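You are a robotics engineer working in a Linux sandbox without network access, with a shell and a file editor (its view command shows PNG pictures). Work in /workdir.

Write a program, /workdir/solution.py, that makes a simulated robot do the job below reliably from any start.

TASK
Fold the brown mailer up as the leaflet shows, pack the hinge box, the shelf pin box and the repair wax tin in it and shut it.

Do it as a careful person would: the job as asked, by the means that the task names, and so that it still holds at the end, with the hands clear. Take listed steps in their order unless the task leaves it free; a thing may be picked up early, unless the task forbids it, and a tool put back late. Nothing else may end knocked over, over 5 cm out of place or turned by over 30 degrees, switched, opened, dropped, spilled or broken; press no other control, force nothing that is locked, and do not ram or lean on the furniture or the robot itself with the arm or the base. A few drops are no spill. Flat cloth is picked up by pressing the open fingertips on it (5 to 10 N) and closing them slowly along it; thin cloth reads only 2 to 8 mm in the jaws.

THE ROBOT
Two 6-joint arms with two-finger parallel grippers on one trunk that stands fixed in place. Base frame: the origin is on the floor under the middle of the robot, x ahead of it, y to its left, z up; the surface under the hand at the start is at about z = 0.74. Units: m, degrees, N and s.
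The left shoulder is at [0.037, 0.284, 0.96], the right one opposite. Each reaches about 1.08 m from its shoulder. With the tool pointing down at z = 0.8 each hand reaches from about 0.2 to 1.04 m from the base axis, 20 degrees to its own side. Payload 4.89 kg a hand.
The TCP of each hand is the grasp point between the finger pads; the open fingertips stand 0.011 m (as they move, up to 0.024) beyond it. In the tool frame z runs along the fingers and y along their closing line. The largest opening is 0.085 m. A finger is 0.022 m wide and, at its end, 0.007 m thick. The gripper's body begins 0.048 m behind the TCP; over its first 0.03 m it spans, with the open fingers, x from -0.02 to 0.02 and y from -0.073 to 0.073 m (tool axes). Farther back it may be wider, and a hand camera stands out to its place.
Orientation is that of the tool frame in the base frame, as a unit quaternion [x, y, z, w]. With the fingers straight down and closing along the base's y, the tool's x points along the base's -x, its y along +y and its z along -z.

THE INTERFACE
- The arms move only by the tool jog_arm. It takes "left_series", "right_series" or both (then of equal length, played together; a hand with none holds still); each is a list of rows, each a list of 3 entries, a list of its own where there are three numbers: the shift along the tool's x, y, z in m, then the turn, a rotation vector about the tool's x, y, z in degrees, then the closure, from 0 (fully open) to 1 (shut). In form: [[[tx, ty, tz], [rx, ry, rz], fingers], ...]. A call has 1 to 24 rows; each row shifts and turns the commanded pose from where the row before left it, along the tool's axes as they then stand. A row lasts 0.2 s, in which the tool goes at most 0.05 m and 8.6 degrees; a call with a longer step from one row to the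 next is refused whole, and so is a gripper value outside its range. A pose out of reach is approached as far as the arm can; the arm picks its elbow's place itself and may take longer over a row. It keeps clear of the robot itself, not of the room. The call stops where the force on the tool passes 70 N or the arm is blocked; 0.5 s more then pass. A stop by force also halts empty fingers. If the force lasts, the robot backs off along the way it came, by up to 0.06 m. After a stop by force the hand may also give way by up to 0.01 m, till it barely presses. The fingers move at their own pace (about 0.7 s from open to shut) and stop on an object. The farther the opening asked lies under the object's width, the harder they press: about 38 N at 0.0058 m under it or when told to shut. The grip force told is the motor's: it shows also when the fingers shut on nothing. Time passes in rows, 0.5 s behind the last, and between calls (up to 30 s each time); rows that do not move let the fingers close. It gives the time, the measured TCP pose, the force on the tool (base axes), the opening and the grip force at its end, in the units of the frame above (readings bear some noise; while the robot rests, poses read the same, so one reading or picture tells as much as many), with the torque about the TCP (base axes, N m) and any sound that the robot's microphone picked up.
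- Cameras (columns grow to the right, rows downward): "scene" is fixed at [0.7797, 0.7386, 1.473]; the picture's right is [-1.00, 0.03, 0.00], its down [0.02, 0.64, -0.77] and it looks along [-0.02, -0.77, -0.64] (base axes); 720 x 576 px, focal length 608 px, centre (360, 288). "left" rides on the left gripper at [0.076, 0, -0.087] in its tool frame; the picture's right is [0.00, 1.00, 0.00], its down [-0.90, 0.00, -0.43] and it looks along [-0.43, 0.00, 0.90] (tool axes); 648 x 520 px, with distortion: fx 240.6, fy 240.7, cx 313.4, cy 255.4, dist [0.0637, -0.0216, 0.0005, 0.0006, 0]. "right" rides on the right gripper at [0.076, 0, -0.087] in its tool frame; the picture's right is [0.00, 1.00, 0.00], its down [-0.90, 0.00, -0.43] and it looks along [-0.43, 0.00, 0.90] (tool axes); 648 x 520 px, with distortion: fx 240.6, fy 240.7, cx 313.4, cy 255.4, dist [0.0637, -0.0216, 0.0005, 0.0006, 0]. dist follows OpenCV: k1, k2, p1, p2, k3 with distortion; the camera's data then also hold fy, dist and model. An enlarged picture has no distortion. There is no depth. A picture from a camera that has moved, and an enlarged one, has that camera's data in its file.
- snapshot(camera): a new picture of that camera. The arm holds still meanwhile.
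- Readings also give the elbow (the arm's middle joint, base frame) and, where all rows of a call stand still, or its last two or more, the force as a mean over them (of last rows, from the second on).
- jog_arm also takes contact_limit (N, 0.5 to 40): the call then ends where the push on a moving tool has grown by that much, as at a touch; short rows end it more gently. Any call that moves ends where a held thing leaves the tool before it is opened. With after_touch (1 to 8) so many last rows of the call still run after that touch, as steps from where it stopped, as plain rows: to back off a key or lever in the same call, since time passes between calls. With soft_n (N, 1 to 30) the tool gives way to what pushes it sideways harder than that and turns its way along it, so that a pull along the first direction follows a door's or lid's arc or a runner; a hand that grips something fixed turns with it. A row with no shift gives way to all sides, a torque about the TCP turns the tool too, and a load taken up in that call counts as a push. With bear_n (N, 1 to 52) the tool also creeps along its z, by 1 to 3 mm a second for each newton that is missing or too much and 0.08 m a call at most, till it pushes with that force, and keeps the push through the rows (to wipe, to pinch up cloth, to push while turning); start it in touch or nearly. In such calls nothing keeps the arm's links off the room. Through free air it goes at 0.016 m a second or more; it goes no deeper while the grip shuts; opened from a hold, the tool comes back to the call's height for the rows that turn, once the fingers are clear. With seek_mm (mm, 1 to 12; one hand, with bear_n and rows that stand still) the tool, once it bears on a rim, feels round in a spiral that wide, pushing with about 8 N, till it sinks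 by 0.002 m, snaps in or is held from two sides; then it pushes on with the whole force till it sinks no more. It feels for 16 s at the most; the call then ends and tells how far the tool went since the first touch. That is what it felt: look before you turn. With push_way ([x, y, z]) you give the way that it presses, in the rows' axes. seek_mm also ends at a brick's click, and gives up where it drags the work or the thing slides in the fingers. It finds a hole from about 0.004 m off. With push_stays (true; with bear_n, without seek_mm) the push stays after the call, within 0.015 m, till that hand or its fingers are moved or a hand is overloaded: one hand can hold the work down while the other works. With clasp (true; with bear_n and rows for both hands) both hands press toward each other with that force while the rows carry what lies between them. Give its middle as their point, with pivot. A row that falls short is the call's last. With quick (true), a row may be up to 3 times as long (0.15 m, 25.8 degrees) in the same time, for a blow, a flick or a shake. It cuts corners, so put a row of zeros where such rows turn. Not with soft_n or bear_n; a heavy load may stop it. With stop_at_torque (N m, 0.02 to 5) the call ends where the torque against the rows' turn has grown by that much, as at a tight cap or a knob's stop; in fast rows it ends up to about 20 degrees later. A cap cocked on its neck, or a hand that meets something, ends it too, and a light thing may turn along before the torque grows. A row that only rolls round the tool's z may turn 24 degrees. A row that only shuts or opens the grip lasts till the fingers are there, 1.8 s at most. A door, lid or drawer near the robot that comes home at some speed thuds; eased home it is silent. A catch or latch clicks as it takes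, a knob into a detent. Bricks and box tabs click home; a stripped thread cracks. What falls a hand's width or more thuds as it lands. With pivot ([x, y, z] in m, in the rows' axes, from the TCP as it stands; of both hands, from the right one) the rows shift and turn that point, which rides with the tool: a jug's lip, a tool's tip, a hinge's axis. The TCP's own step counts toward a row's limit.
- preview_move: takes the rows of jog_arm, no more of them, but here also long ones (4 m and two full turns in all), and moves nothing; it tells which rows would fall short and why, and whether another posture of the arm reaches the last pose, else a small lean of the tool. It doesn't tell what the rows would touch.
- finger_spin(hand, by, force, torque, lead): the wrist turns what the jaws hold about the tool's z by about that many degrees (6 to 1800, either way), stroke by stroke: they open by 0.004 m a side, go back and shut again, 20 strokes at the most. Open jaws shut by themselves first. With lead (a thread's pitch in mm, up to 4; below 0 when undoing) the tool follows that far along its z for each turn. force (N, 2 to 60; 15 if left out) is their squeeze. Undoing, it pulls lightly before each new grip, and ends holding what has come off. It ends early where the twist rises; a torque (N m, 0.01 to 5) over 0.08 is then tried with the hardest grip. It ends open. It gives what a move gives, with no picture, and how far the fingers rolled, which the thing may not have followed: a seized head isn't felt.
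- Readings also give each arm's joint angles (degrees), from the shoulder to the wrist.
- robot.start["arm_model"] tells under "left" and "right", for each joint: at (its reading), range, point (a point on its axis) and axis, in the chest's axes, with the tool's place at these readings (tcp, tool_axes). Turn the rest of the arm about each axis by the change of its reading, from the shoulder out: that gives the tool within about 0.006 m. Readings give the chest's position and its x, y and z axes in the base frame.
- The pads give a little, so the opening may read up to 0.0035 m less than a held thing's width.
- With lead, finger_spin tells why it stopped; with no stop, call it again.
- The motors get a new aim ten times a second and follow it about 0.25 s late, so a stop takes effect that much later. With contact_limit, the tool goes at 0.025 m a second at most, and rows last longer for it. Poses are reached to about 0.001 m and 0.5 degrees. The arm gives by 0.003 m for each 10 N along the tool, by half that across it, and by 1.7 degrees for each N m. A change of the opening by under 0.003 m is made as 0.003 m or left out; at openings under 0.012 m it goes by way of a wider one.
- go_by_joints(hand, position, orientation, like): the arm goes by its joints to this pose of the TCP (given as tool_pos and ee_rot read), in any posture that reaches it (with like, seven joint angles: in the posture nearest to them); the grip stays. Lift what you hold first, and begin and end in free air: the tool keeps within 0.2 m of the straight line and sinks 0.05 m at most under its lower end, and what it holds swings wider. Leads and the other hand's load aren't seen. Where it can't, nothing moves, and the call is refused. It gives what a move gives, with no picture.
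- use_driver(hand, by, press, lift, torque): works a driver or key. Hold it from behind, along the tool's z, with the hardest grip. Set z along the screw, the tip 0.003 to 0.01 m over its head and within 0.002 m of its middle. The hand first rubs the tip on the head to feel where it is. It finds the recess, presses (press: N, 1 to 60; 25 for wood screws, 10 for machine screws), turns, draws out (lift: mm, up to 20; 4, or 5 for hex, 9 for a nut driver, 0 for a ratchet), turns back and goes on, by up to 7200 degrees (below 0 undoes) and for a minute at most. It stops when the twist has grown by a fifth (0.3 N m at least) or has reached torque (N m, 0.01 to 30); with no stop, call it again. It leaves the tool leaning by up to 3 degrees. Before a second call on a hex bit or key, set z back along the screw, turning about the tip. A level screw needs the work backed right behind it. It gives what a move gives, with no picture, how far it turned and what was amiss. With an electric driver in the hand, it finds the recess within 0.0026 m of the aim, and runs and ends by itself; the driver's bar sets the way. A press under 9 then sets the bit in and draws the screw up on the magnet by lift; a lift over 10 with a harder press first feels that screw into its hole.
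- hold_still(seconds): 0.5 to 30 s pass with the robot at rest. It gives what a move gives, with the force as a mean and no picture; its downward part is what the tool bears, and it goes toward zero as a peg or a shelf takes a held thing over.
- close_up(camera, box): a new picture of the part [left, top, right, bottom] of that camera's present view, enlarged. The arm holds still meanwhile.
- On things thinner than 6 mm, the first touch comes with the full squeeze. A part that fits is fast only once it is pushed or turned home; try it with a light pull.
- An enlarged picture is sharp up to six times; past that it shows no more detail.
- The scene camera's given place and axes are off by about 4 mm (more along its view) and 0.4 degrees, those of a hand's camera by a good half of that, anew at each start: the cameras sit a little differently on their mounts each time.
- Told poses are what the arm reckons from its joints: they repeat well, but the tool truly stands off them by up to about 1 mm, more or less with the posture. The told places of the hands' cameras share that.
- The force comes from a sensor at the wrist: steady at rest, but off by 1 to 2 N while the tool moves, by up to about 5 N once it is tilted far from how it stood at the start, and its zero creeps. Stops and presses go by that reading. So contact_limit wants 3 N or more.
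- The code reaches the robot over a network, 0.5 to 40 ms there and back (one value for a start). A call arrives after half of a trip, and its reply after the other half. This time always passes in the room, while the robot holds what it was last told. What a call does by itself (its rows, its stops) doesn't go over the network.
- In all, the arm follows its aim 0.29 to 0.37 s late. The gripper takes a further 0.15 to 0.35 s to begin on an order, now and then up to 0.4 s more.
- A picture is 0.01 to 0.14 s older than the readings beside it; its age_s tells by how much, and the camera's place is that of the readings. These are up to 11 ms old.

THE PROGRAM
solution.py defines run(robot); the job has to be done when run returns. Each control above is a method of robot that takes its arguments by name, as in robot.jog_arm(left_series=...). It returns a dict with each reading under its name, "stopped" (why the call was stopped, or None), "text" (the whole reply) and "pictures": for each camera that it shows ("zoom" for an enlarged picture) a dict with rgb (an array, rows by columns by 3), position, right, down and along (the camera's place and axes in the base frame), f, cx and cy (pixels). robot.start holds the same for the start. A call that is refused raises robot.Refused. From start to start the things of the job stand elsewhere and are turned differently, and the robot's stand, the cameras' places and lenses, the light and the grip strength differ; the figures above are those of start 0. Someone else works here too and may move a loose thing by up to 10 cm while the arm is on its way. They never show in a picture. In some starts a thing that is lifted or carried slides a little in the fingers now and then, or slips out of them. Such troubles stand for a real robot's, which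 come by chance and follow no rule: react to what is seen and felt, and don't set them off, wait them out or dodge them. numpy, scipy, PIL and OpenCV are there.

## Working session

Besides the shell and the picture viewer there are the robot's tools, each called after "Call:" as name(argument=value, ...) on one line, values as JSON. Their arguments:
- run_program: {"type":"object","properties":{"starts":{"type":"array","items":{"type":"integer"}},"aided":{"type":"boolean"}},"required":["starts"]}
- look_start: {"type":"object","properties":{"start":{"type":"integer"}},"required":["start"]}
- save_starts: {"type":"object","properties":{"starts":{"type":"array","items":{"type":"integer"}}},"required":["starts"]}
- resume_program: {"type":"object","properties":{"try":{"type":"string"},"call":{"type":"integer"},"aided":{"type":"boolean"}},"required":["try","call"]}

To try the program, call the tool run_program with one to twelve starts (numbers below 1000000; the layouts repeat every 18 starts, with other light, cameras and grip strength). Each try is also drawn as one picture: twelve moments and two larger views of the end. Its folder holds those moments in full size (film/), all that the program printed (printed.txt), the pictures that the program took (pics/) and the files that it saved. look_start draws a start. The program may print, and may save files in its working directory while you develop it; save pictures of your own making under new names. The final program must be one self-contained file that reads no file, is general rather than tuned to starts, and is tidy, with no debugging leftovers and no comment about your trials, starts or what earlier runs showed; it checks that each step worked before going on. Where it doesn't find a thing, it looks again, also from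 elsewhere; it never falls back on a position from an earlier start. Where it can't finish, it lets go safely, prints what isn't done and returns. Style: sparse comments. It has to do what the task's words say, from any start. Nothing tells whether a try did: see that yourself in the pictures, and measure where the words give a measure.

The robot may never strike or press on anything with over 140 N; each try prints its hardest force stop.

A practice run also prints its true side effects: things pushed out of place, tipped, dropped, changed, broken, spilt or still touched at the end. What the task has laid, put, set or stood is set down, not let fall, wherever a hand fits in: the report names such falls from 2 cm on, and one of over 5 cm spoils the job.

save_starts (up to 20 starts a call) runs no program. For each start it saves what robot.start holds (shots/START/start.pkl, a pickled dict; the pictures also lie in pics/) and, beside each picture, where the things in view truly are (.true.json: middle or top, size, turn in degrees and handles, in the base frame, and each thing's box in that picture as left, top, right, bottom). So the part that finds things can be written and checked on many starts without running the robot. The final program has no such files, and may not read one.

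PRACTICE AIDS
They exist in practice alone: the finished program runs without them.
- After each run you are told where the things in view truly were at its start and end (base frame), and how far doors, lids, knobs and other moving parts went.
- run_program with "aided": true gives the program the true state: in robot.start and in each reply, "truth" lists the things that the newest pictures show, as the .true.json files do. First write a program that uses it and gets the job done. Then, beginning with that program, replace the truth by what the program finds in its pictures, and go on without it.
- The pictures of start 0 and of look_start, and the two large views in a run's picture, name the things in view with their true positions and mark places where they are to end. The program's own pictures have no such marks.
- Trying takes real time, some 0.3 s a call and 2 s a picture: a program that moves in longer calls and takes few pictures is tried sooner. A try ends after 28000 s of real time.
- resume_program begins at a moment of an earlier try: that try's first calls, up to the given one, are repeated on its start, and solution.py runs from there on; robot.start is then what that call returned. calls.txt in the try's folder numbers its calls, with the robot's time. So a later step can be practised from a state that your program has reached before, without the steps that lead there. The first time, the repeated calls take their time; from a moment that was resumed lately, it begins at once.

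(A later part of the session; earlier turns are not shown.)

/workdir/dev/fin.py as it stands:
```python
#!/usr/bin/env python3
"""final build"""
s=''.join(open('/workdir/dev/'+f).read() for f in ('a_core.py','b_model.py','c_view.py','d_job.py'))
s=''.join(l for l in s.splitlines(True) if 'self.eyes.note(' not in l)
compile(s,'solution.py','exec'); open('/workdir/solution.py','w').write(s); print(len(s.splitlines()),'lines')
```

```bash
cd /workdir/dev; sed -n 301,600p d_job.py
```

```text
        print("Not all four tabs were heard to click.")

    def packing_place(self):
        return Frame(max(self.eyes.edge + 75, 690), np.clip(self.box.y, -60, 120), 0)

    def carry_in(self, attempt):
        """Takes the box by its side walls and sets it wholly on the table."""
        arms, box, goal = self.arms, self.box, self.packing_place()
        arms.move({s: [straddle(box, s, 72, 107, w) for w in (110, 40)] + [straddle(box, s, 89.5, 89.5, 40)] * 3
                   for s in NAME}, step=25)
        arms.move({s: [straddle(frame, s, 89.5, 89.5, w) for frame, w in ((box, 43), (goal, 43), (goal, 40))]
                   for s in NAME}, step=15)
        self.eyes.box = goal
        arms.move({s: [straddle(goal, s, 72, 107, 40)] * 3 + [straddle(goal, s, 72, 107, 110)] for s in NAME})

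    def shove(self, side, item, spot, goal, R, floor=0):
        """Slides a thing by pressing a fingertip on its top, at this spot in the mailer's axes."""
        arms = self.arms
        touch = self.box.against(side, (spot[0], side * spot[1], floor + item.size[2]), Z, R)
        arms.move({side: [touch.withdrawn(170), touch.withdrawn(35)]})
        arms.move({side: touch}, step=4, contact_limit=5)
        pressed = arms.at[side].shifted(-4.5 * Z)
        arms.move({side: [pressed] * 2 + [pressed.shifted(goal - item.origin)] * 2}, step=8)
        self.eyes.note("shoved")
        lifted = arms.at[side].shifted(15 * Z)
        arms.move({side: [lifted, lifted.withdrawn(150)]})

    def hand_for(self, item):
        return LEFT if item.y > self.box.y else RIGHT

    def grasp(self, item):
        """Across the thing's width, the camera turned away from the mailer."""
        outward = -45 * self.hand_for(item)
        spot = Frame(item.x, item.y, 0 if item.round else (item.yaw - outward + 90) % 180 - 90 + outward)
        return spot.pose(LEFT, (0, 0, max(6, item.size[2] - 16)), tool(180, 7, -X), item.size[1] + 26)

    def free_place(self, name):
        """The nearest place at which the hand can take this thing, clear of the mailer and the other things."""
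        eyes, item = self.eyes, self.eyes.items[name]
        side, grasp = self.hand_for(item), self.grasp(item)
        fingers = [grasp.R @ (x, s * (grasp.gap / 2 + y), 0) for s in NAME for x in (-11, 11) for y in (0, 7)]

        def room(place):
            return min(side * self.box.local(place)[1] - 225, 885 - stretch(side, place), place[0] - eyes.edge,
                       *(other.gap(place + fingers) - 3 for other in eyes.items.values() if other is not item))
        if room(item.origin) > 0:
            return item.origin
        places = item.origin + np.mgrid[-150:151:10, -150:151:10, 0:1].reshape(3, -1).T
        return min(places[places[:, 0] > eyes.edge + 45],
                   key=lambda place: np.linalg.norm(place - item.origin) - 20 * min(room(place), 18))

    def hover(self, name):
        """Brings a hand over the thing, looking again until it lies where the hand is."""
        arms, eyes = self.arms, self.eyes
        for viewpoint in (2, 1, 3, 0):
            for _ in range(4 if name in eyes.items else 0):
                item, place = eyes.items[name], self.free_place(name)
                side = self.hand_for(item)
                if np.any(place != item.origin):
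                    self.shove(side, item, self.box.local(item.origin), place, tool(115, 30, -X))
                    item = Item(*place[:2], item.yaw, item.size)
                above = self.grasp(item).shifted(125 * Z)
                arms.move({side: [above.shifted(40 * Z), above, above, above]})
                if name not in eyes.find_items([eyes.view(side)]):
                    break
                found = eyes.items[name].origin
                if np.linalg.norm(found - place) < 20 and np.all(self.free_place(name) == found):
                    return side
            eyes.overlook()
            eyes.find_items(eyes.views_from(viewpoint))
            eyes.overlook()
        raise Trouble(f"could not find the {name}")

    def set_down(self, side, pose, slack):
        """Lowers the load and lets go, unless it touches more than slack above its place."""
        arms = self.arms
        arms.move({side: pose.shifted(-2 * Z)}, step=5, contact_limit=4, carrying=True)
        self.eyes.note("lowered")
        if arms.at[side].tip[2] > pose.tip[2] + slack and arms.width(side) > pose.gap + 0.7:
            return False
        free = arms.at[side].opened(pose.gap + 7)
        arms.move({side: [free] * 4 + [free.withdrawn(40)]}, step=12)
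        return True

    def pack(self, name):
        arms, eyes, box, side = self.arms, self.eyes, self.box, self.hover(name)
        item, ((u, v), lean) = eyes.items[name], SLOTS[name]
        width, grasp = item.size[1], self.grasp(item)
        arms.move({side: grasp.shifted(32 * Z)})
        if arms.move({side: grasp}, step=8, contact_limit=8):
            raise Trouble("the fingers met something")
        held, R, height = grasp.opened(width - 3), tool(180, 7, -X), grasp.tip[2]
        arms.move({side: [grasp.opened(width + 6)] + [held] * 3})
        self.eyes.note("gripped")
        if arms.width(side) < width - 2.3 or eyes.in_hand(side, name, height) is None:
            raise Trouble(f"the fingers missed the {name}")
        del eyes.items[name]
        way = [held.shifted(32 * Z)] + [box.pose(side, p, R, held.gap)
                                        for p in ((-20, 225, 40), (-20, 160, 110), (u - 22, side * v / 2, 110))]
        if arms.move({side: way + way[-1:] * 2}, carrying=True):
            raise Trouble(f"the {name} slipped out")
        offset = eyes.in_hand(side, name, height)
        self.eyes.note("carried")
        if offset is not None:
            slot = u + offset, v, height + 2.5 + width / 2 * abs(sin(lean))
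            down = box.pose(LEFT, slot, rot(X, lean) @ R, held.gap)
            if arms.move({side: down.withdrawn(85)}, carrying=True):
                raise Trouble(f"the {name} slipped out")
            if self.set_down(side, down, 25):
                arms.move({side: down.withdrawn(120).shifted(box.R @ (-12, 0, 0)).opened(width + 4)})
                return
        if not arms.move({side: way[::-1]}, carrying=True):
            self.set_down(side, held, np.inf)
        raise Trouble(f"the {name} sat badly in the fingers")

    def tidy(self):
        """Slides packed things off the places where the wings, the tuck flap or the next thing come down."""
        eyes = self.eyes
        for name in list(eyes.packed) * 2:
            box, item, ((u, v), _) = self.box, eyes.packed.get(name), SLOTS[name]
            if item:
                at, (du, dv) = box.local(item.origin), item.extent(box)
                goal = max(u, du - 43), np.clip(v, dv - 73, 73 - dv), 0
                crowding = len(eyes.packed) < len(ITEMS) and abs(at[1] - goal[1]) > 12
                if crowding or at[0] - du < -47 or abs(at[1]) + dv > 79.5:
                    holder = LEFT if at[1] > 0 else RIGHT
                    self.hold_rim(holder)
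                    self.shove(-holder, item, np.clip(at, (-26, -66, 0), (26, 66, 0)), box.point(goal),
                               tool(110, np.clip(abs(at[1]) / 2, 8, 26), -X), floor=3)
                    self.unhold(holder)
                    eyes.look({})

    def pack_next(self, attempt):
        self.tidy()
        self.pack(next(name for name in ITEMS if name not in self.eyes.packed))

    def fold_tuck(self, attempt):
        arms, box, holder, folder = self.arms, self.box, RIGHT, LEFT
        lean, R = self.angle("lid"), tool(90, 50, Z)
        lid = lid_frame(box, lean)

        def touch(angle, clear=0):
            tuck = tuck_frame(box, lean, angle)
            return box.against(folder, box.local(tuck.point((55.5 + clear, 15, 219.5))), box.R.T @ tuck.R @ X,
                               tool(np.interp(angle, [0, 90], [65, 100]), 50, -X))
        way = [box.pose(holder, (40, 210, 220), tool(90, 45, Z - X), 40), lid.pose(holder, (54, 160, 218), R, 40),
               lid.pose(holder, (54, 70, 143), R, 36), lid.pose(holder, (54, 58, 133), R, 30)]
        arms.move({holder: way[:3], folder: [box.pose(folder, (40, 210, 240), tool(90, 45, -X)),
                                             box.pose(folder, (110, 120, 250), tool(70, 50, -X)), touch(0, 25)]})
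        arms.move({holder: [way[3]] + [way[3].opened(0)] * 3}, step=15)
        arms.move({folder: [touch(a) for a in range(0, 126 + 10 * attempt, 5)]})
        self.eyes.note("tuck")
        arms.move({folder: [touch(a) for a in range(110, 49, -20)]
                   + [touch(50, 30), box.pose(folder, (10, 190, 240), tool(90, 45, -X))]})
        arms.move({holder: [way[3]] * 3 + way[::-1]})

    def fold_wings(self, attempt):
        """Turns both wings in with a pinch, then squeezes them against the lid so that they stay square."""
        arms, box, R = self.arms, self.box, tool(90, 55, -Z)
        lid = lid_frame(box, self.angle("lid"))

        def pinch(side, angle, gap=0):
            return lid.pose(side, (54 - 30 * sin(angle), 82 + 30 * cos(angle), 122), tool(90 + angle, 55, -Z), gap)

        def fork(side, angle):
            front = 54 - 38 * sin(angle) + 1.5 * cos(angle)
            return lid.pose(side, ((front + 57) / 2, 88.3 + 38 * cos(angle) + 1.5 * sin(angle), 120), R, 57 - front)
        arms.move({s: [box.pose(s, (30, 210, 200), tool(90, 45, -X), 30), pinch(s, 0, 30).withdrawn(60)]
                   for s in NAME})
        arms.move({s: [pinch(s, 0, 30)] + [pinch(s, 0)] * 3 for s in NAME}, step=25)
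        arms.move({s: [pinch(s, a) for a in (*range(5, 91, 5), *range(80, 39, -10))] for s in NAME})
        arms.move({s: [pinch(s, 42, 24)] * 3 + [pinch(s, 42, 24).withdrawn(50)] for s in NAME}, step=25)
        self.eyes.note("wings half")
        arms.move({s: [lid.pose(s, (20, 170, 160), tool(105, 55, -Z), 24), fork(s, 25)] for s in NAME})
        arms.move({s: [fork(s, a) for a in (*range(35, 96, 5), *range(100, 163, 4))] for s in NAME})
        arms.wait(3)
        self.eyes.note("wings")
        arms.move({s: [fork(s, a) for a in range(150, 69, -10)]
                   + [lid.pose(s, (35, 160, 160), R, 40), box.pose(s, (-10, 220, 190), tool(90, 35, -X), 30)]
                   for s in NAME})

    def shut_lid(self, attempt):
        """One hand holds the rim; the other pinches lid and tuck flap together and steers the flap in."""
        arms, box, holder, closer = self.arms, self.box, RIGHT, LEFT
        lean = self.angle("lid")
        self.hold_rim(holder)

        def push(angle, r, tilt, gap, clear=0):
            """The rear finger on the lid."""
            finger = box.local(lid_frame(box, angle).point((55.5 + clear, 0, 68.5 + r)))
            return box.pose(closer, finger - gap / 2 * np.array([cos(tilt), 0, -sin(tilt)]), tool(0, tilt, Y), gap)

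        def vee(lid, tuck):
            half = tuck / 2
            return tuck_frame(box, lid, half).pose(closer, (54 - 28 * sin(half) + 1.5 * cos(half), 0, 173.5),
                                                   tool(0, 90, Y), 56 * cos(half) + 3 * sin(half))
        arms.move({closer: box.pose(closer, (0, 130, 240), tool(90, 15, Y - X), 85)})
        if lean < 68:
            behind, bend = push(lean, 91, 0, 85, 10), 130 + 4 * attempt
            arms.move({closer: behind.shifted(80 * Z)})
            arms.move({closer: behind}, step=20)
            arms.move({closer: [push(a, 91, np.interp(a, [-6, 46], [0, 11]), 85) for a in np.linspace(lean, 46, 14)]})
            arms.move({closer: [vee(46, 66)] * 3}, step=4)
            arms.move({closer: [vee(46, t) for t in np.linspace(66, bend, 12)] + [vee(46, bend)] * 3})
            self.eyes.note("vee")
            pinched = arms.width(closer)
            arms.move({closer: [vee(a, bend) for a in range(48, 69, 2)]})
            self.eyes.note("entered")
            if arms.width(closer) > pinched + 2.5:
                arms.move({closer: [vee(a, bend) for a in (60, 52, 44)] + [vee(40, 60)] * 3
                           + [vee(40, 60).withdrawn(70)]}, step=12)
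                raise Trouble("the tuck flap met the front wall")
            arms.move({closer: [push(68, 77, -22, 34)] + [push(68, 77, -20, 64)] * 3}, step=6)
        else:
            arms.move({closer: [push(68, 77, -20, 64, clear) for clear in (70, 15)]})
        home = 93 + attempt
        arms.move({closer: [push(a, 77, -20, 64) for a in (*range(71, home, 3), home, home, home)]}, step=6)
        self.eyes.note("shut")
        arms.move({closer: [push(80, 77, -20, 64), push(70, 77, -20, 70, 25)]}, step=8)
        arms.move({holder: [arms.measured(holder).shifted(w * Z) for w in (10, 50)]})

    def fold_box(self):
        angle, insist = self.angle, self.insist
        insist("raise the back wall", self.back_wall, lambda: angle("back") > 88,
               {"back": 94, "lid": -10, **both("back ear", -38)}, overhang=32)
        insist("raise the front wall", self.front_wall, lambda: angle("front") > 88,
               {"front": 93, **both("front ear", -38)}, overhang=32)
        for side in NAME:
            ears = {f"{NAME[side]} {end} ear": 88 for end in ("front", "back")}
            insist(f"fold the {NAME[side]} ears in", lambda n: self.ears(side, n), lambda: angle(*ears) > 72, ears)
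        insist("stand the walls upright", self.right_walls, lambda: angle("back", "front") > 87,
               {"front": 91, "back": 92})
        insist("raise the side walls", self.outer_walls, lambda: angle(*both("outer")) > 27,
               both("outer", 38), overhang=22)
        rolled = {**both("outer"), **both("top"), **both("inner")}
        insist("lock the side walls", self.roll_sides, lambda: angle(*both("outer")) > 83, rolled)
        self.press_tabs()
        self.eyes.angles.update(rolled, front=90, back=90, **both("front ear"), **both("back ear"))
        self.eyes.loose = {"lid"}

    def fill_box(self):
        self.insist("set the box in from the edge", self.carry_in,
                    lambda: abs(self.box.x - self.packing_place().x) < 15 and abs(self.box.yaw) < 6)
        self.eyes.filling = True
        self.insist("pack the three things", self.pack_next, lambda: len(self.eyes.packed) == len(ITEMS), tries=10)
        self.tidy()
        self.eyes.filling = False

    def shut_box(self):
        angle, insist = self.angle, self.insist
        insist("fold the tuck flap", self.fold_tuck, lambda: angle("tuck") > 45, {"tuck": 62, "lid": -6}, tries=2)
        insist("fold the wings in", self.fold_wings, lambda: angle(*both("wing")) > 75, both("wing"), tries=2)
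        self.eyes.loose = set()
        insist("shut the lid", self.shut_lid, lambda: angle("lid") > 86, {"lid": 90, "tuck": 75})

    def run(self):
        self.eyes.survey()
        self.fold_box()
        self.fill_box()
        self.shut_box()


def run(robot):
    job = Job(robot)
    try:
        job.run()
        print("The mailer is folded, packed and shut.")
    except Trouble as trouble:
        print(f"Not done: {trouble}.")
        job.retreat()
```

```bash
cd /workdir/dev; python3 smoke.py 16 5 2>&1 | tail -5; python3 smoke.py retry 2 2>&1 | tail -8; ./fin.py; awk 'length>120' ../solution.py | wc -l; grep -n "note(\|truth\|pickle\|open(" ../solution.py; python3 -m pyflakes ../solution.py 2>&1 | head
```

```text
--- 5
Not all four tabs were heard to click.
The mailer is folded, packed and shut.
Not all four tabs were heard to click.
The mailer is folded, packed and shut.
--- 2
  shoved hinge box by [ 12. -12.   0.]
  shoved repair wax tin by [12. 12.  0.]
  shoved shelf pin box by [12.  1.  0.]
Not all four tabs were heard to click.
The mailer is folded, packed and shut.
1169 lines
0
python3.13: No module named pyflakes
```

Call:
run_program(starts=[506,610,656,668,677,637])

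```text
start 506: the program ran to its end; ended at 552 s after 237 calls; force stops 0; side effects: none; picture: runs/055_start506/film.png
truly, at the start (base frame, m): brown mailer middle [0.748, -0.052, 0.741], turned -65.0 degrees; hinge box middle [0.771, -0.334, 0.749], turned -112.0 degrees; brown mailer inside top [0.751, -0.05, 0.743], turned -65.0 degrees; shelf pin box middle [0.884, -0.322, 0.748], turned -120.0 degrees; repair wax tin middle [0.782, 0.356, 0.748], turned -122.0 degrees; brown mailer left inner wall middle [0.663, 0.13, 0.741], turned to 0.0 degrees (shut 90.0, open 0.0); brown mailer left wall top middle [0.679, 0.097, 0.741], turned to -0.0 degrees (shut 90.0, open 0.0); brown mailer left outer wall middle [0.694, 0.064, 0.741], turned to -0.0 degrees (shut 90.0, open 0.0); brown mailer left front ear middle [0.622, 0.015, 0.741], turned to -0.0 degrees (shut 90.0, open 0.0); brown mailer right front ear middle [0.718, -0.191, 0.741], turned to -0.0 degrees (shut 90.0, open 0.0); brown mailer left back ear middle [0.778, 0.088, 0.741], turned to 0.0 degrees (shut 90.0, open 0.0); brown mailer right inner wall middle [0.832, -0.233, 0.741], turned to 0.0 degrees (shut 90.0, open 0.0); brown mailer left lid wing middle [0.86, 0.118, 0.741], turned to 0.0 degrees (shut 90.0, open 0.0); brown mailer right wall top middle [0.817, -0.2, 0.741], turned to 0.0 degrees (shut 90.0, open 0.0); brown mailer right outer wall middle [0.801, -0.167, 0.741], turned to -0.0 degrees (shut 90.0, open 0.0); brown mailer front wall middle [0.669, -0.088, 0.741], turned to 0.0 degrees (shut 90.0, open 0.0)
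truly, at the end (base frame, m): brown mailer right wall top middle [0.714, -0.113, 0.808], turned to 92.0 degrees (shut 90.0, open 0.0); brown mailer left wall top middle [0.715, 0.068, 0.808], turned to 91.8 degrees (shut 90.0, open 0.0); brown mailer right outer wall middle [0.714, -0.116, 0.775], turned to 89.6 degrees (shut 90.0, open 0.0); brown mailer left outer wall middle [0.715, 0.071, 0.775], turned to 89.6 degrees (shut 90.0, open 0.0); brown mailer right lid wing middle [0.715, -0.104, 0.782], turned to 90.2 degrees (shut 90.0, open 0.0); brown mailer left lid wing middle [0.716, 0.059, 0.782], turned to 91.3 degrees (shut 90.0, open 0.0); brown mailer right inner wall middle [0.714, -0.109, 0.775], turned to 87.3 degrees (shut 90.0, open 0.0); brown mailer left inner wall middle [0.715, 0.064, 0.775], turned to 87.6 degrees (shut 90.0, open 0.0); brown mailer lid middle [0.715, -0.022, 0.807], turned to 90.4 degrees (shut 90.0, open 0.0); brown mailer tuck flap middle [0.663, -0.022, 0.776], turned to 89.3 degrees (shut 90.0, open 0.0); brown mailer front wall middle [0.66, -0.022, 0.775], turned to 89.3 degrees (shut 90.0, open 0.0); brown mailer back wall middle [0.768, -0.023, 0.775], turned to 91.0 degrees (shut 90.0, open 0.0)
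truly, parts that move: brown mailer left inner wall turns from 90 (shut) to 0 (open) degrees: 0 at the start, 0 to 99.3 on the way, 87.6 at the end; brown mailer left wall top turns from 90 (shut) to 0 (open) degrees: -0 at the start, -0.1 to 99 on the way, 91.8 at the end; brown mailer left outer wall turns from 90 (shut) to 0 (open) degrees: -0 at the start, -0 to 90.4 on the way, 89.6 at the end; brown mailer left front ear turns from 90 (shut) to 0 (open) degrees: -0 at the start, -72.6 to 162.5 on the way, 89.5 at the end; brown mailer right front ear turns from 90 (shut) to 0 (open) degrees: -0 at the start, -72.6 to 155.9 on the way, 89.5 at the end; brown mailer left back ear turns from 90 (shut) to 0 (open) degrees: 0 at the start, -68.2 to 149.5 on the way, 89.5 at the end; brown mailer right inner wall turns from 90 (shut) to 0 (open) degrees: 0 at the start, 0 to 101.3 on the way, 87.3 at the end; brown mailer left lid wing turns from 90 (shut) to 0 (open) degrees: 0 at the start, 0 to 159.4 on the way, 91.3 at the end
The mailer is folded, packed and shut.

start 610: the program ran to its end; ended at 629 s after 278 calls; force stops 0; side effects: none; picture: runs/055_start610/film.png
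truly, at the start (base frame, m): brown mailer middle [0.804, 0.219, 0.741], turned -37.0 degrees; hinge box middle [0.721, -0.233, 0.749], turned -145.0 degrees; brown mailer inside top [0.806, 0.223, 0.743], turned -37.0 degrees; shelf pin box middle [0.876, -0.173, 0.748], turned -84.0 degrees; repair wax tin middle [0.789, 0.508, 0.748], turned -94.0 degrees; brown mailer left inner wall middle [0.643, 0.339, 0.741], turned to 0.0 degrees (shut 90.0, open 0.0); brown mailer left wall top middle [0.672, 0.317, 0.741], turned to 0.0 degrees (shut 90.0, open 0.0); brown mailer left front ear middle [0.661, 0.218, 0.741], turned to -0.0 degrees (shut 90.0, open 0.0); brown mailer left outer wall middle [0.702, 0.295, 0.741], turned to -0.0 degrees (shut 90.0, open 0.0); brown mailer left back ear middle [0.764, 0.356, 0.741], turned to 0.0 degrees (shut 90.0, open 0.0); brown mailer front wall middle [0.752, 0.149, 0.741], turned to 0.0 degrees (shut 90.0, open 0.0); brown mailer left lid wing middle [0.822, 0.422, 0.741], turned to 0.0 degrees (shut 90.0, open 0.0); brown mailer back wall middle [0.856, 0.29, 0.741], turned to -0.0 degrees (shut 90.0, open 0.0); brown mailer right front ear middle [0.844, 0.082, 0.741], turned to -0.0 degrees (shut 90.0, open 0.0)
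truly, at the end (base frame, m): brown mailer left wall top middle [0.709, 0.153, 0.808], turned to 93.4 degrees (shut 90.0, open 0.0); brown mailer right wall top middle [0.71, -0.028, 0.808], turned to 92.5 degrees (shut 90.0, open 0.0); brown mailer left outer wall middle [0.709, 0.156, 0.775], turned to 89.6 degrees (shut 90.0, open 0.0); brown mailer right outer wall middle [0.71, -0.031, 0.775], turned to 89.6 degrees (shut 90.0, open 0.0); brown mailer left lid wing middle [0.71, 0.144, 0.782], turned to 90.0 degrees (shut 90.0, open 0.0); brown mailer right lid wing middle [0.711, -0.019, 0.782], turned to 91.3 degrees (shut 90.0, open 0.0); brown mailer left inner wall middle [0.709, 0.149, 0.775], turned to 85.9 degrees (shut 90.0, open 0.0); brown mailer right inner wall middle [0.71, -0.024, 0.775], turned to 86.8 degrees (shut 90.0, open 0.0); brown mailer lid middle [0.71, 0.062, 0.807], turned to 90.7 degrees (shut 90.0, open 0.0); brown mailer tuck flap middle [0.658, 0.062, 0.775], turned to 88.9 degrees (shut 90.0, open 0.0); brown mailer front wall middle [0.655, 0.062, 0.775], turned to 89.3 degrees (shut 90.0, open 0.0); brown mailer back wall middle [0.763, 0.063, 0.775], turned to 91.0 degrees (shut 90.0, open 0.0)
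truly, parts that move: brown mailer left inner wall turns from 90 (shut) to 0 (open) degrees: 0 at the start, 0 to 109.2 on the way, 85.9 at the end; brown mailer left wall top turns from 90 (shut) to 0 (open) degrees: 0 at the start, -0.1 to 99 on the way, 93.4 at the end; brown mailer left front ear turns from 90 (shut) to 0 (open) degrees: -0 at the start, -73.4 to 162.1 on the way, 89.5 at the end; brown mailer left outer wall turns from 90 (shut) to 0 (open) degrees: -0 at the start, -0 to 90.4 on the way, 89.6 at the end; brown mailer left back ear turns from 90 (shut) to 0 (open) degrees: 0 at the start, -70.5 to 148.3 on the way, 89.5 at the end; brown mailer front wall turns from 90 (shut) to 0 (open) degrees: 0 at the start, -1.3 to 159.7 on the way, 89.3 at the end; brown mailer left lid wing turns from 90 (shut) to 0 (open) degrees: 0 at the start, 0 to 156.4 on the way, 90 at the end; brown mailer back wall turns from 90 (shut) to 0 (open) degrees: -0 at the start, -0.4 to 158.7 on the way, 91 at the end
Trying to pack the three things: the shelf pin box slipped out.
The mailer is folded, packed and shut.

start 656: the program ran to its end; ended at 572 s after 243 calls; force stops 0; side effects: none; picture: runs/055_start656/film.png
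truly, at the start (base frame, m): brown mailer middle [0.759, 0.026, 0.741], turned -120.0 degrees; hinge box middle [0.763, -0.322, 0.749], turned 155.0 degrees; brown mailer inside top [0.762, 0.024, 0.743], turned -120.0 degrees; shelf pin box middle [0.887, -0.273, 0.748], turned -83.0 degrees; repair wax tin middle [0.814, 0.386, 0.748], turned -93.0 degrees; brown mailer left front ear middle [0.741, 0.168, 0.741], turned to -0.0 degrees (shut 90.0, open 0.0); brown mailer right inner wall middle [0.659, -0.147, 0.741], turned to 0.0 degrees (shut 90.0, open 0.0); brown mailer left wall top middle [0.841, 0.168, 0.741], turned to 0.0 degrees (shut 90.0, open 0.0); brown mailer left outer wall middle [0.822, 0.136, 0.741], turned to -0.0 degrees (shut 90.0, open 0.0); brown mailer left inner wall middle [0.859, 0.199, 0.741], turned to 0.0 degrees (shut 90.0, open 0.0); brown mailer front wall middle [0.683, 0.069, 0.741], turned to 0.0 degrees (shut 90.0, open 0.0); brown mailer right wall top middle [0.677, -0.116, 0.741], turned to -0.0 degrees (shut 90.0, open 0.0); brown mailer right front ear middle [0.627, -0.03, 0.741], turned to -0.0 degrees (shut 90.0, open 0.0); brown mailer right outer wall middle [0.695, -0.084, 0.741], turned to -0.0 degrees (shut 90.0, open 0.0); brown mailer left back ear middle [0.89, 0.081, 0.741], turned to 0.0 degrees (shut 90.0, open 0.0); brown mailer right back ear middle [0.777, -0.116, 0.741], turned to 0.0 degrees (shut 90.0, open 0.0)
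truly, at the end (base frame, m): brown mailer left wall top middle [0.707, 0.122, 0.808], turned to 93.1 degrees (shut 90.0, open 0.0); brown mailer right wall top middle [0.708, -0.058, 0.808], turned to 93.5 degrees (shut 90.0, open 0.0); brown mailer left outer wall middle [0.707, 0.125, 0.775], turned to 89.6 degrees (shut 90.0, open 0.0); brown mailer right outer wall middle [0.708, -0.062, 0.775], turned to 89.6 degrees (shut 90.0, open 0.0); brown mailer left lid wing middle [0.708, 0.114, 0.783], turned to 89.1 degrees (shut 90.0, open 0.0); brown mailer right lid wing middle [0.709, -0.049, 0.783], turned to 92.6 degrees (shut 90.0, open 0.0); brown mailer left inner wall middle [0.707, 0.118, 0.775], turned to 86.3 degrees (shut 90.0, open 0.0); brown mailer right inner wall middle [0.708, -0.055, 0.775], turned to 85.9 degrees (shut 90.0, open 0.0); brown mailer lid middle [0.708, 0.032, 0.807], turned to 90.0 degrees (shut 90.0, open 0.0); brown mailer tuck flap middle [0.656, 0.032, 0.776], turned to 89.6 degrees (shut 90.0, open 0.0); brown mailer front wall middle [0.653, 0.032, 0.775], turned to 89.2 degrees (shut 90.0, open 0.0); brown mailer back wall middle [0.761, 0.032, 0.775], turned to 91.1 degrees (shut 90.0, open 0.0)
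truly, parts that move: brown mailer left front ear turns from 90 (shut) to 0 (open) degrees: -0 at the start, -74.8 to 166.6 on the way, 89.5 at the end; brown mailer right inner wall turns from 90 (shut) to 0 (open) degrees: 0 at the start, 0 to 110.2 on the way, 85.9 at the end; brown mailer left wall top turns from 90 (shut) to 0 (open) degrees: 0 at the start, -0.1 to 98.5 on the way, 93.1 at the end; brown mailer left outer wall turns from 90 (shut) to 0 (open) degrees: -0 at the start, -0 to 90.4 on the way, 89.6 at the end; brown mailer left inner wall turns from 90 (shut) to 0 (open) degrees: 0 at the start, 0 to 109.6 on the way, 86.3 at the end; brown mailer front wall turns from 90 (shut) to 0 (open) degrees: 0 at the start, -1.3 to 160.1 on the way, 89.2 at the end; brown mailer right wall top turns from 90 (shut) to 0 (open) degrees: -0 at the start, -0.1 to 98.6 on the way, 93.5 at the end; brown mailer right front ear turns from 90 (shut) to 0 (open) degrees: -0 at the start, -74.8 to 157.2 on the way, 89.5 at the end
The mailer is folded, packed and shut.

start 668: the program ran to its end; ended at 560 s after 237 calls; force stops 0; side effects: none; picture: runs/055_start668/film.png
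truly, at the start (base frame, m): brown mailer middle [0.748, -0.052, 0.741], turned -65.0 degrees; hinge box middle [0.771, -0.334, 0.749], turned -112.0 degrees; brown mailer inside top [0.751, -0.05, 0.743], turned -65.0 degrees; shelf pin box middle [0.884, -0.322, 0.748], turned -120.0 degrees; repair wax tin middle [0.782, 0.356, 0.748], turned -122.0 degrees; brown mailer left inner wall middle [0.663, 0.13, 0.741], turned to 0.0 degrees (shut 90.0, open 0.0); brown mailer left wall top middle [0.679, 0.097, 0.741], turned to -0.0 degrees (shut 90.0, open 0.0); brown mailer left outer wall middle [0.694, 0.064, 0.741], turned to -0.0 degrees (shut 90.0, open 0.0); brown mailer left back ear middle [0.778, 0.088, 0.741], turned to 0.0 degrees (shut 90.0, open 0.0); brown mailer left front ear middle [0.622, 0.015, 0.741], turned to -0.0 degrees (shut 90.0, open 0.0); brown mailer left lid wing middle [0.86, 0.118, 0.741], turned to 0.0 degrees (shut 90.0, open 0.0); brown mailer back wall middle [0.827, -0.015, 0.741], turned to -0.0 degrees (shut 90.0, open 0.0); brown mailer front wall middle [0.669, -0.088, 0.741], turned to 0.0 degrees (shut 90.0, open 0.0); brown mailer right front ear middle [0.718, -0.191, 0.741], turned to -0.0 degrees (shut 90.0, open 0.0); brown mailer lid middle [0.905, 0.022, 0.741], turned to -0.0 degrees (shut 90.0, open 0.0)
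truly, at the end (base frame, m): brown mailer right wall top middle [0.715, -0.114, 0.808], turned to 92.2 degrees (shut 90.0, open 0.0); brown mailer left wall top middle [0.717, 0.066, 0.808], turned to 92.3 degrees (shut 90.0, open 0.0); brown mailer left outer wall middle [0.717, 0.069, 0.775], turned to 89.6 degrees (shut 90.0, open 0.0); brown mailer right outer wall middle [0.715, -0.118, 0.775], turned to 89.6 degrees (shut 90.0, open 0.0); brown mailer right lid wing middle [0.717, -0.106, 0.782], turned to 90.7 degrees (shut 90.0, open 0.0); brown mailer left lid wing middle [0.718, 0.057, 0.782], turned to 91.2 degrees (shut 90.0, open 0.0); brown mailer left inner wall middle [0.717, 0.062, 0.775], turned to 87.1 degrees (shut 90.0, open 0.0); brown mailer right inner wall middle [0.715, -0.111, 0.775], turned to 87.2 degrees (shut 90.0, open 0.0); brown mailer lid middle [0.716, -0.024, 0.806], turned to 91.4 degrees (shut 90.0, open 0.0); brown mailer front wall middle [0.662, -0.024, 0.775], turned to 89.3 degrees (shut 90.0, open 0.0); brown mailer tuck flap middle [0.665, -0.024, 0.774], turned to 88.3 degrees (shut 90.0, open 0.0); brown mailer back wall middle [0.769, -0.025, 0.775], turned to 91.1 degrees (shut 90.0, open 0.0)
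truly, parts that move: brown mailer left inner wall turns from 90 (shut) to 0 (open) degrees: 0 at the start, 0 to 100.8 on the way, 87.1 at the end; brown mailer left wall top turns from 90 (shut) to 0 (open) degrees: -0 at the start, -0.1 to 99.1 on the way, 92.3 at the end; brown mailer left outer wall turns from 90 (shut) to 0 (open) degrees: -0 at the start, -0 to 90.4 on the way, 89.6 at the end; brown mailer left back ear turns from 90 (shut) to 0 (open) degrees: 0 at the start, -68.5 to 149.8 on the way, 89.5 at the end; brown mailer left front ear turns from 90 (shut) to 0 (open) degrees: -0 at the start, -72 to 159.6 on the way, 89.5 at the end; brown mailer left lid wing turns from 90 (shut) to 0 (open) degrees: 0 at the start, -0.3 to 158.7 on the way, 91.2 at the end; brown mailer back wall turns from 90 (shut) to 0 (open) degrees: -0 at the start, -0.5 to 158.1 on the way, 91.1 at the end; brown mailer front wall turns from 90 (shut) to 0 (open) degrees: 0 at the start, -1.4 to 159.2 on the way, 89.3 at the end
The mailer is folded, packed and shut.

start 677: the program ran to its end; ended at 609 s after 266 calls; force stops 0; side effects: none; picture: runs/055_start677/film.png
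truly, at the start (base frame, m): brown mailer middle [0.73, 0.019, 0.741], turned -88.0 degrees; hinge box middle [0.714, -0.334, 0.749], turned -46.0 degrees; brown mailer inside top [0.734, 0.019, 0.743], turned -88.0 degrees; shelf pin box middle [0.849, -0.306, 0.748], turned -106.0 degrees; repair wax tin middle [0.723, 0.352, 0.748], turned -93.0 degrees; brown mailer right inner wall middle [0.735, -0.181, 0.741], turned to 0.0 degrees (shut 90.0, open 0.0); brown mailer right wall top middle [0.734, -0.145, 0.741], turned to 0.0 degrees (shut 90.0, open 0.0); brown mailer right outer wall middle [0.733, -0.108, 0.741], turned to -0.0 degrees (shut 90.0, open 0.0); brown mailer right front ear middle [0.647, -0.097, 0.741], turned to -0.0 degrees (shut 90.0, open 0.0); brown mailer right back ear middle [0.819, -0.093, 0.741], turned to 0.0 degrees (shut 90.0, open 0.0); brown mailer left front ear middle [0.641, 0.13, 0.741], turned to -0.0 degrees (shut 90.0, open 0.0); brown mailer right lid wing middle [0.906, -0.083, 0.741], turned to 0.0 degrees (shut 90.0, open 0.0); brown mailer front wall middle [0.643, 0.017, 0.741], turned to 0.0 degrees (shut 90.0, open 0.0); brown mailer left wall top middle [0.725, 0.183, 0.741], turned to 0.0 degrees (shut 90.0, open 0.0); brown mailer left inner wall middle [0.725, 0.219, 0.741], turned to 0.0 degrees (shut 90.0, open 0.0); brown mailer left outer wall middle [0.726, 0.146, 0.741], turned to -0.0 degrees (shut 90.0, open 0.0)
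truly, at the end (base frame, m): brown mailer right wall top middle [0.694, -0.075, 0.808], turned to 92.5 degrees (shut 90.0, open 0.0); brown mailer left wall top middle [0.691, 0.105, 0.808], turned to 92.8 degrees (shut 90.0, open 0.0); brown mailer right outer wall middle [0.694, -0.079, 0.775], turned to 89.6 degrees (shut 90.0, open 0.0); brown mailer left outer wall middle [0.691, 0.108, 0.775], turned to 89.6 degrees (shut 90.0, open 0.0); brown mailer right lid wing middle [0.695, -0.067, 0.782], turned to 90.5 degrees (shut 90.0, open 0.0); brown mailer right inner wall middle [0.694, -0.072, 0.775], turned to 86.9 degrees (shut 90.0, open 0.0); brown mailer left lid wing middle [0.692, 0.097, 0.782], turned to 89.8 degrees (shut 90.0, open 0.0); brown mailer left inner wall middle [0.691, 0.101, 0.775], turned to 86.6 degrees (shut 90.0, open 0.0); brown mailer lid middle [0.693, 0.015, 0.807], turned to 90.9 degrees (shut 90.0, open 0.0); brown mailer tuck flap middle [0.641, 0.014, 0.775], turned to 88.7 degrees (shut 90.0, open 0.0); brown mailer front wall middle [0.638, 0.014, 0.775], turned to 89.3 degrees (shut 90.0, open 0.0); brown mailer back wall middle [0.746, 0.016, 0.775], turned to 91.1 degrees (shut 90.0, open 0.0)
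truly, parts that move: brown mailer right inner wall turns from 90 (shut) to 0 (open) degrees: 0 at the start, 0 to 108.8 on the way, 86.9 at the end; brown mailer right wall top turns from 90 (shut) to 0 (open) degrees: 0 at the start, -0.1 to 98.9 on the way, 92.5 at the end; brown mailer right outer wall turns from 90 (shut) to 0 (open) degrees: -0 at the start, -0 to 90.4 on the way, 89.6 at the end; brown mailer right front ear turns from 90 (shut) to 0 (open) degrees: -0 at the start, -73.1 to 156.3 on the way, 89.5 at the end; brown mailer right back ear turns from 90 (shut) to 0 (open) degrees: 0 at the start, -68.9 to 152.3 on the way, 89.5 at the end; brown mailer left front ear turns from 90 (shut) to 0 (open) degrees: -0 at the start, -73.1 to 162 on the way, 89.5 at the end; brown mailer right lid wing turns from 90 (shut) to 0 (open) degrees: 0 at the start, -0.2 to 156.8 on the way, 90.5 at the end; brown mailer front wall turns from 90 (shut) to 0 (open) degrees: 0 at the start, -1.6 to 159.6 on the way, 89.3 at the end
Trying to pack the three things: the hinge box slipped out.
Trying to pack the three things: the fingers missed the repair wax tin.
The mailer is folded, packed and shut.

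start 637: the program ran to its end; ended at 548 s after 236 calls; force stops 0; side effects: none; picture: runs/055_start637/film.png
truly, at the start (base frame, m): brown mailer middle [0.767, 0.144, 0.741], turned -121.0 degrees; hinge box middle [0.675, -0.21, 0.749], turned 158.0 degrees; brown mailer inside top [0.771, 0.142, 0.743], turned -121.0 degrees; shelf pin box middle [0.803, -0.228, 0.748], turned -110.0 degrees; repair wax tin middle [0.781, 0.414, 0.748], turned -76.0 degrees; brown mailer front wall middle [0.693, 0.189, 0.741], turned to 0.0 degrees (shut 90.0, open 0.0); brown mailer left front ear middle [0.753, 0.286, 0.741], turned to -0.0 degrees (shut 90.0, open 0.0); brown mailer right inner wall middle [0.664, -0.027, 0.741], turned to 0.0 degrees (shut 90.0, open 0.0); brown mailer right front ear middle [0.635, 0.091, 0.741], turned to -0.0 degrees (shut 90.0, open 0.0); brown mailer right wall top middle [0.683, 0.004, 0.741], turned to 0.0 degrees (shut 90.0, open 0.0); brown mailer right outer wall middle [0.702, 0.035, 0.741], turned to -0.0 degrees (shut 90.0, open 0.0); brown mailer left outer wall middle [0.833, 0.252, 0.741], turned to -0.0 degrees (shut 90.0, open 0.0); brown mailer right back ear middle [0.782, 0.002, 0.741], turned to 0.0 degrees (shut 90.0, open 0.0); brown mailer left wall top middle [0.852, 0.284, 0.741], turned to 0.0 degrees (shut 90.0, open 0.0); brown mailer right lid wing middle [0.86, -0.037, 0.741], turned to 0.0 degrees (shut 90.0, open 0.0); brown mailer left inner wall middle [0.871, 0.315, 0.741], turned to 0.0 degrees (shut 90.0, open 0.0)
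truly, at the end (base frame, m): brown mailer right wall top middle [0.693, 0.001, 0.808], turned to 92.2 degrees (shut 90.0, open 0.0); brown mailer left wall top middle [0.692, 0.182, 0.808], turned to 92.6 degrees (shut 90.0, open 0.0); brown mailer right outer wall middle [0.693, -0.002, 0.775], turned to 89.6 degrees (shut 90.0, open 0.0); brown mailer left outer wall middle [0.692, 0.185, 0.775], turned to 89.6 degrees (shut 90.0, open 0.0); brown mailer right lid wing middle [0.694, 0.009, 0.782], turned to 90.0 degrees (shut 90.0, open 0.0); brown mailer left lid wing middle [0.694, 0.173, 0.782], turned to 91.0 degrees (shut 90.0, open 0.0); brown mailer right inner wall middle [0.693, 0.005, 0.775], turned to 87.2 degrees (shut 90.0, open 0.0); brown mailer left inner wall middle [0.692, 0.178, 0.775], turned to 86.8 degrees (shut 90.0, open 0.0); brown mailer lid middle [0.693, 0.091, 0.807], turned to 91.0 degrees (shut 90.0, open 0.0); brown mailer tuck flap middle [0.641, 0.091, 0.775], turned to 88.7 degrees (shut 90.0, open 0.0); brown mailer front wall middle [0.638, 0.091, 0.775], turned to 89.3 degrees (shut 90.0, open 0.0); brown mailer back wall middle [0.746, 0.092, 0.775], turned to 91.1 degrees (shut 90.0, open 0.0)
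truly, parts that move: brown mailer front wall turns from 90 (shut) to 0 (open) degrees: 0 at the start, -1.7 to 159.7 on the way, 89.3 at the end; brown mailer left front ear turns from 90 (shut) to 0 (open) degrees: -0 at the start, -73.4 to 159.7 on the way, 89.5 at the end; brown mailer right inner wall turns from 90 (shut) to 0 (open) degrees: 0 at the start, 0 to 109 on the way, 87.2 at the end; brown mailer right front ear turns from 90 (shut) to 0 (open) degrees: -0 at the start, -73.4 to 153.1 on the way, 89.5 at the end; brown mailer right wall top turns from 90 (shut) to 0 (open) degrees: 0 at the start, -0.1 to 99.1 on the way, 92.2 at the end; brown mailer right outer wall turns from 90 (shut) to 0 (open) degrees: -0 at the start, -0 to 90.4 on the way, 89.6 at the end; brown mailer left outer wall turns from 90 (shut) to 0 (open) degrees: -0 at the start, -0 to 90.4 on the way, 89.6 at the end; brown mailer right back ear turns from 90 (shut) to 0 (open) degrees: 0 at the start, -69.7 to 154.3 on the way, 89.5 at the end
The mailer is folded, packed and shut.
```

View /workdir/runs/055_start506/film.png

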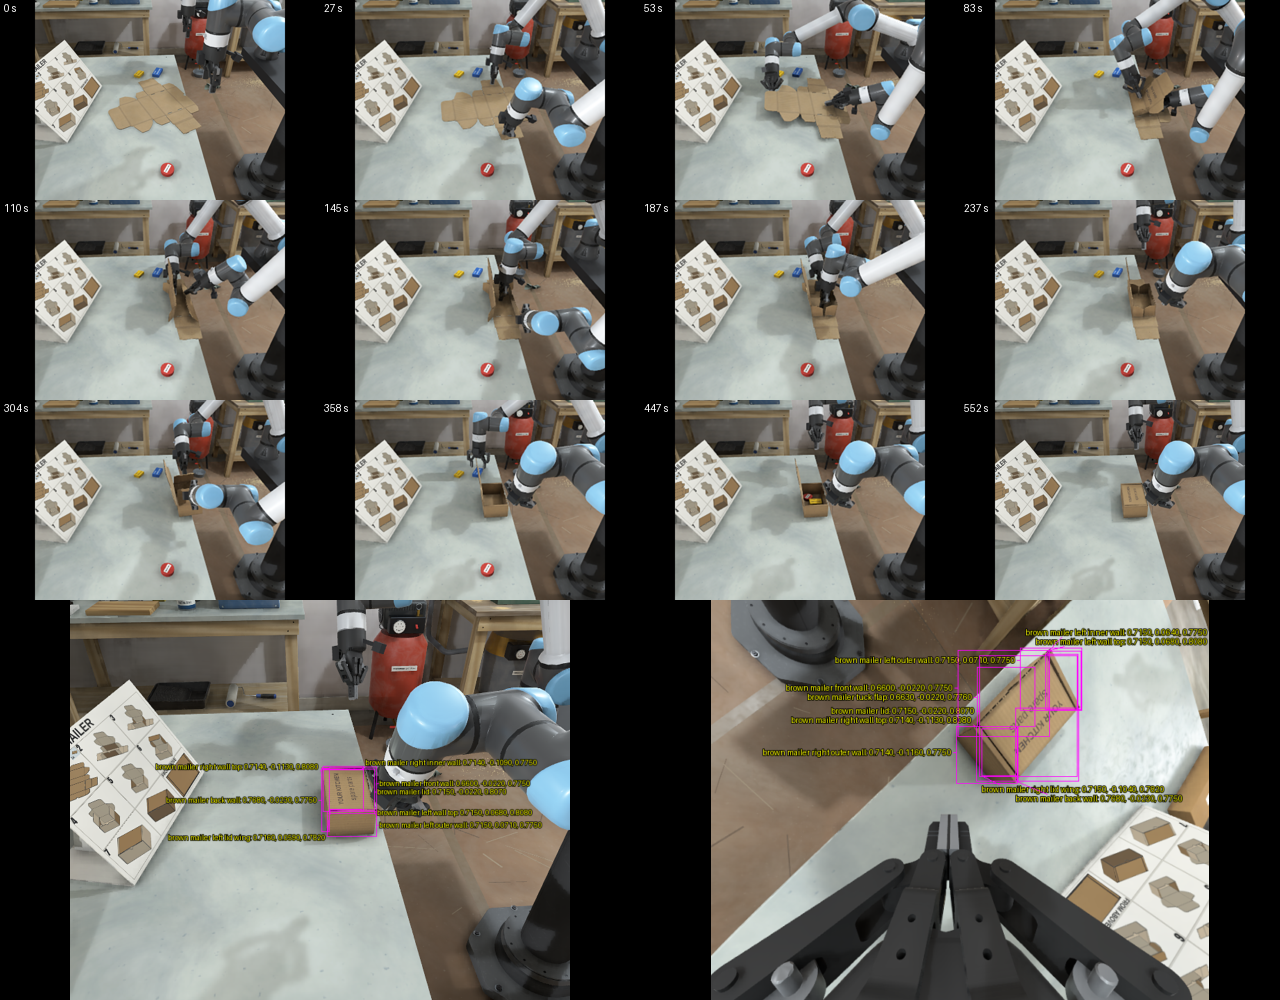

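```bash
cd /workdir; ls; ls runs/055_start506 runs/055_start506/film; ls runs/055_start506/pics | wc -l; cat runs/055_start677/printed.txt; ls *.png dev/*.png /tmp/*.png 2>/dev/null | head -50
```

```text
__pycache__
dev
pics
runs
shots
solution.py
start0
runs/055_start506:
calls.txt
film
film.png
pics
printed.txt
solution.py

runs/055_start506/film:
00_0s.png
01_27s.png
02_53s.png
03_83s.png
04_110s.png
05_145s.png
06_187s.png
07_237s.png
08_304s.png
09_358s.png
10_447s.png
11_552s.png
114
Trying to pack the three things: the hinge box slipped out.
Trying to pack the three things: the fingers missed the repair wax tin.
The mailer is folded, packed and shut.
/tmp/l.png
/tmp/m.png
/tmp/m0.png
/tmp/m1.png
/tmp/m2.png
```

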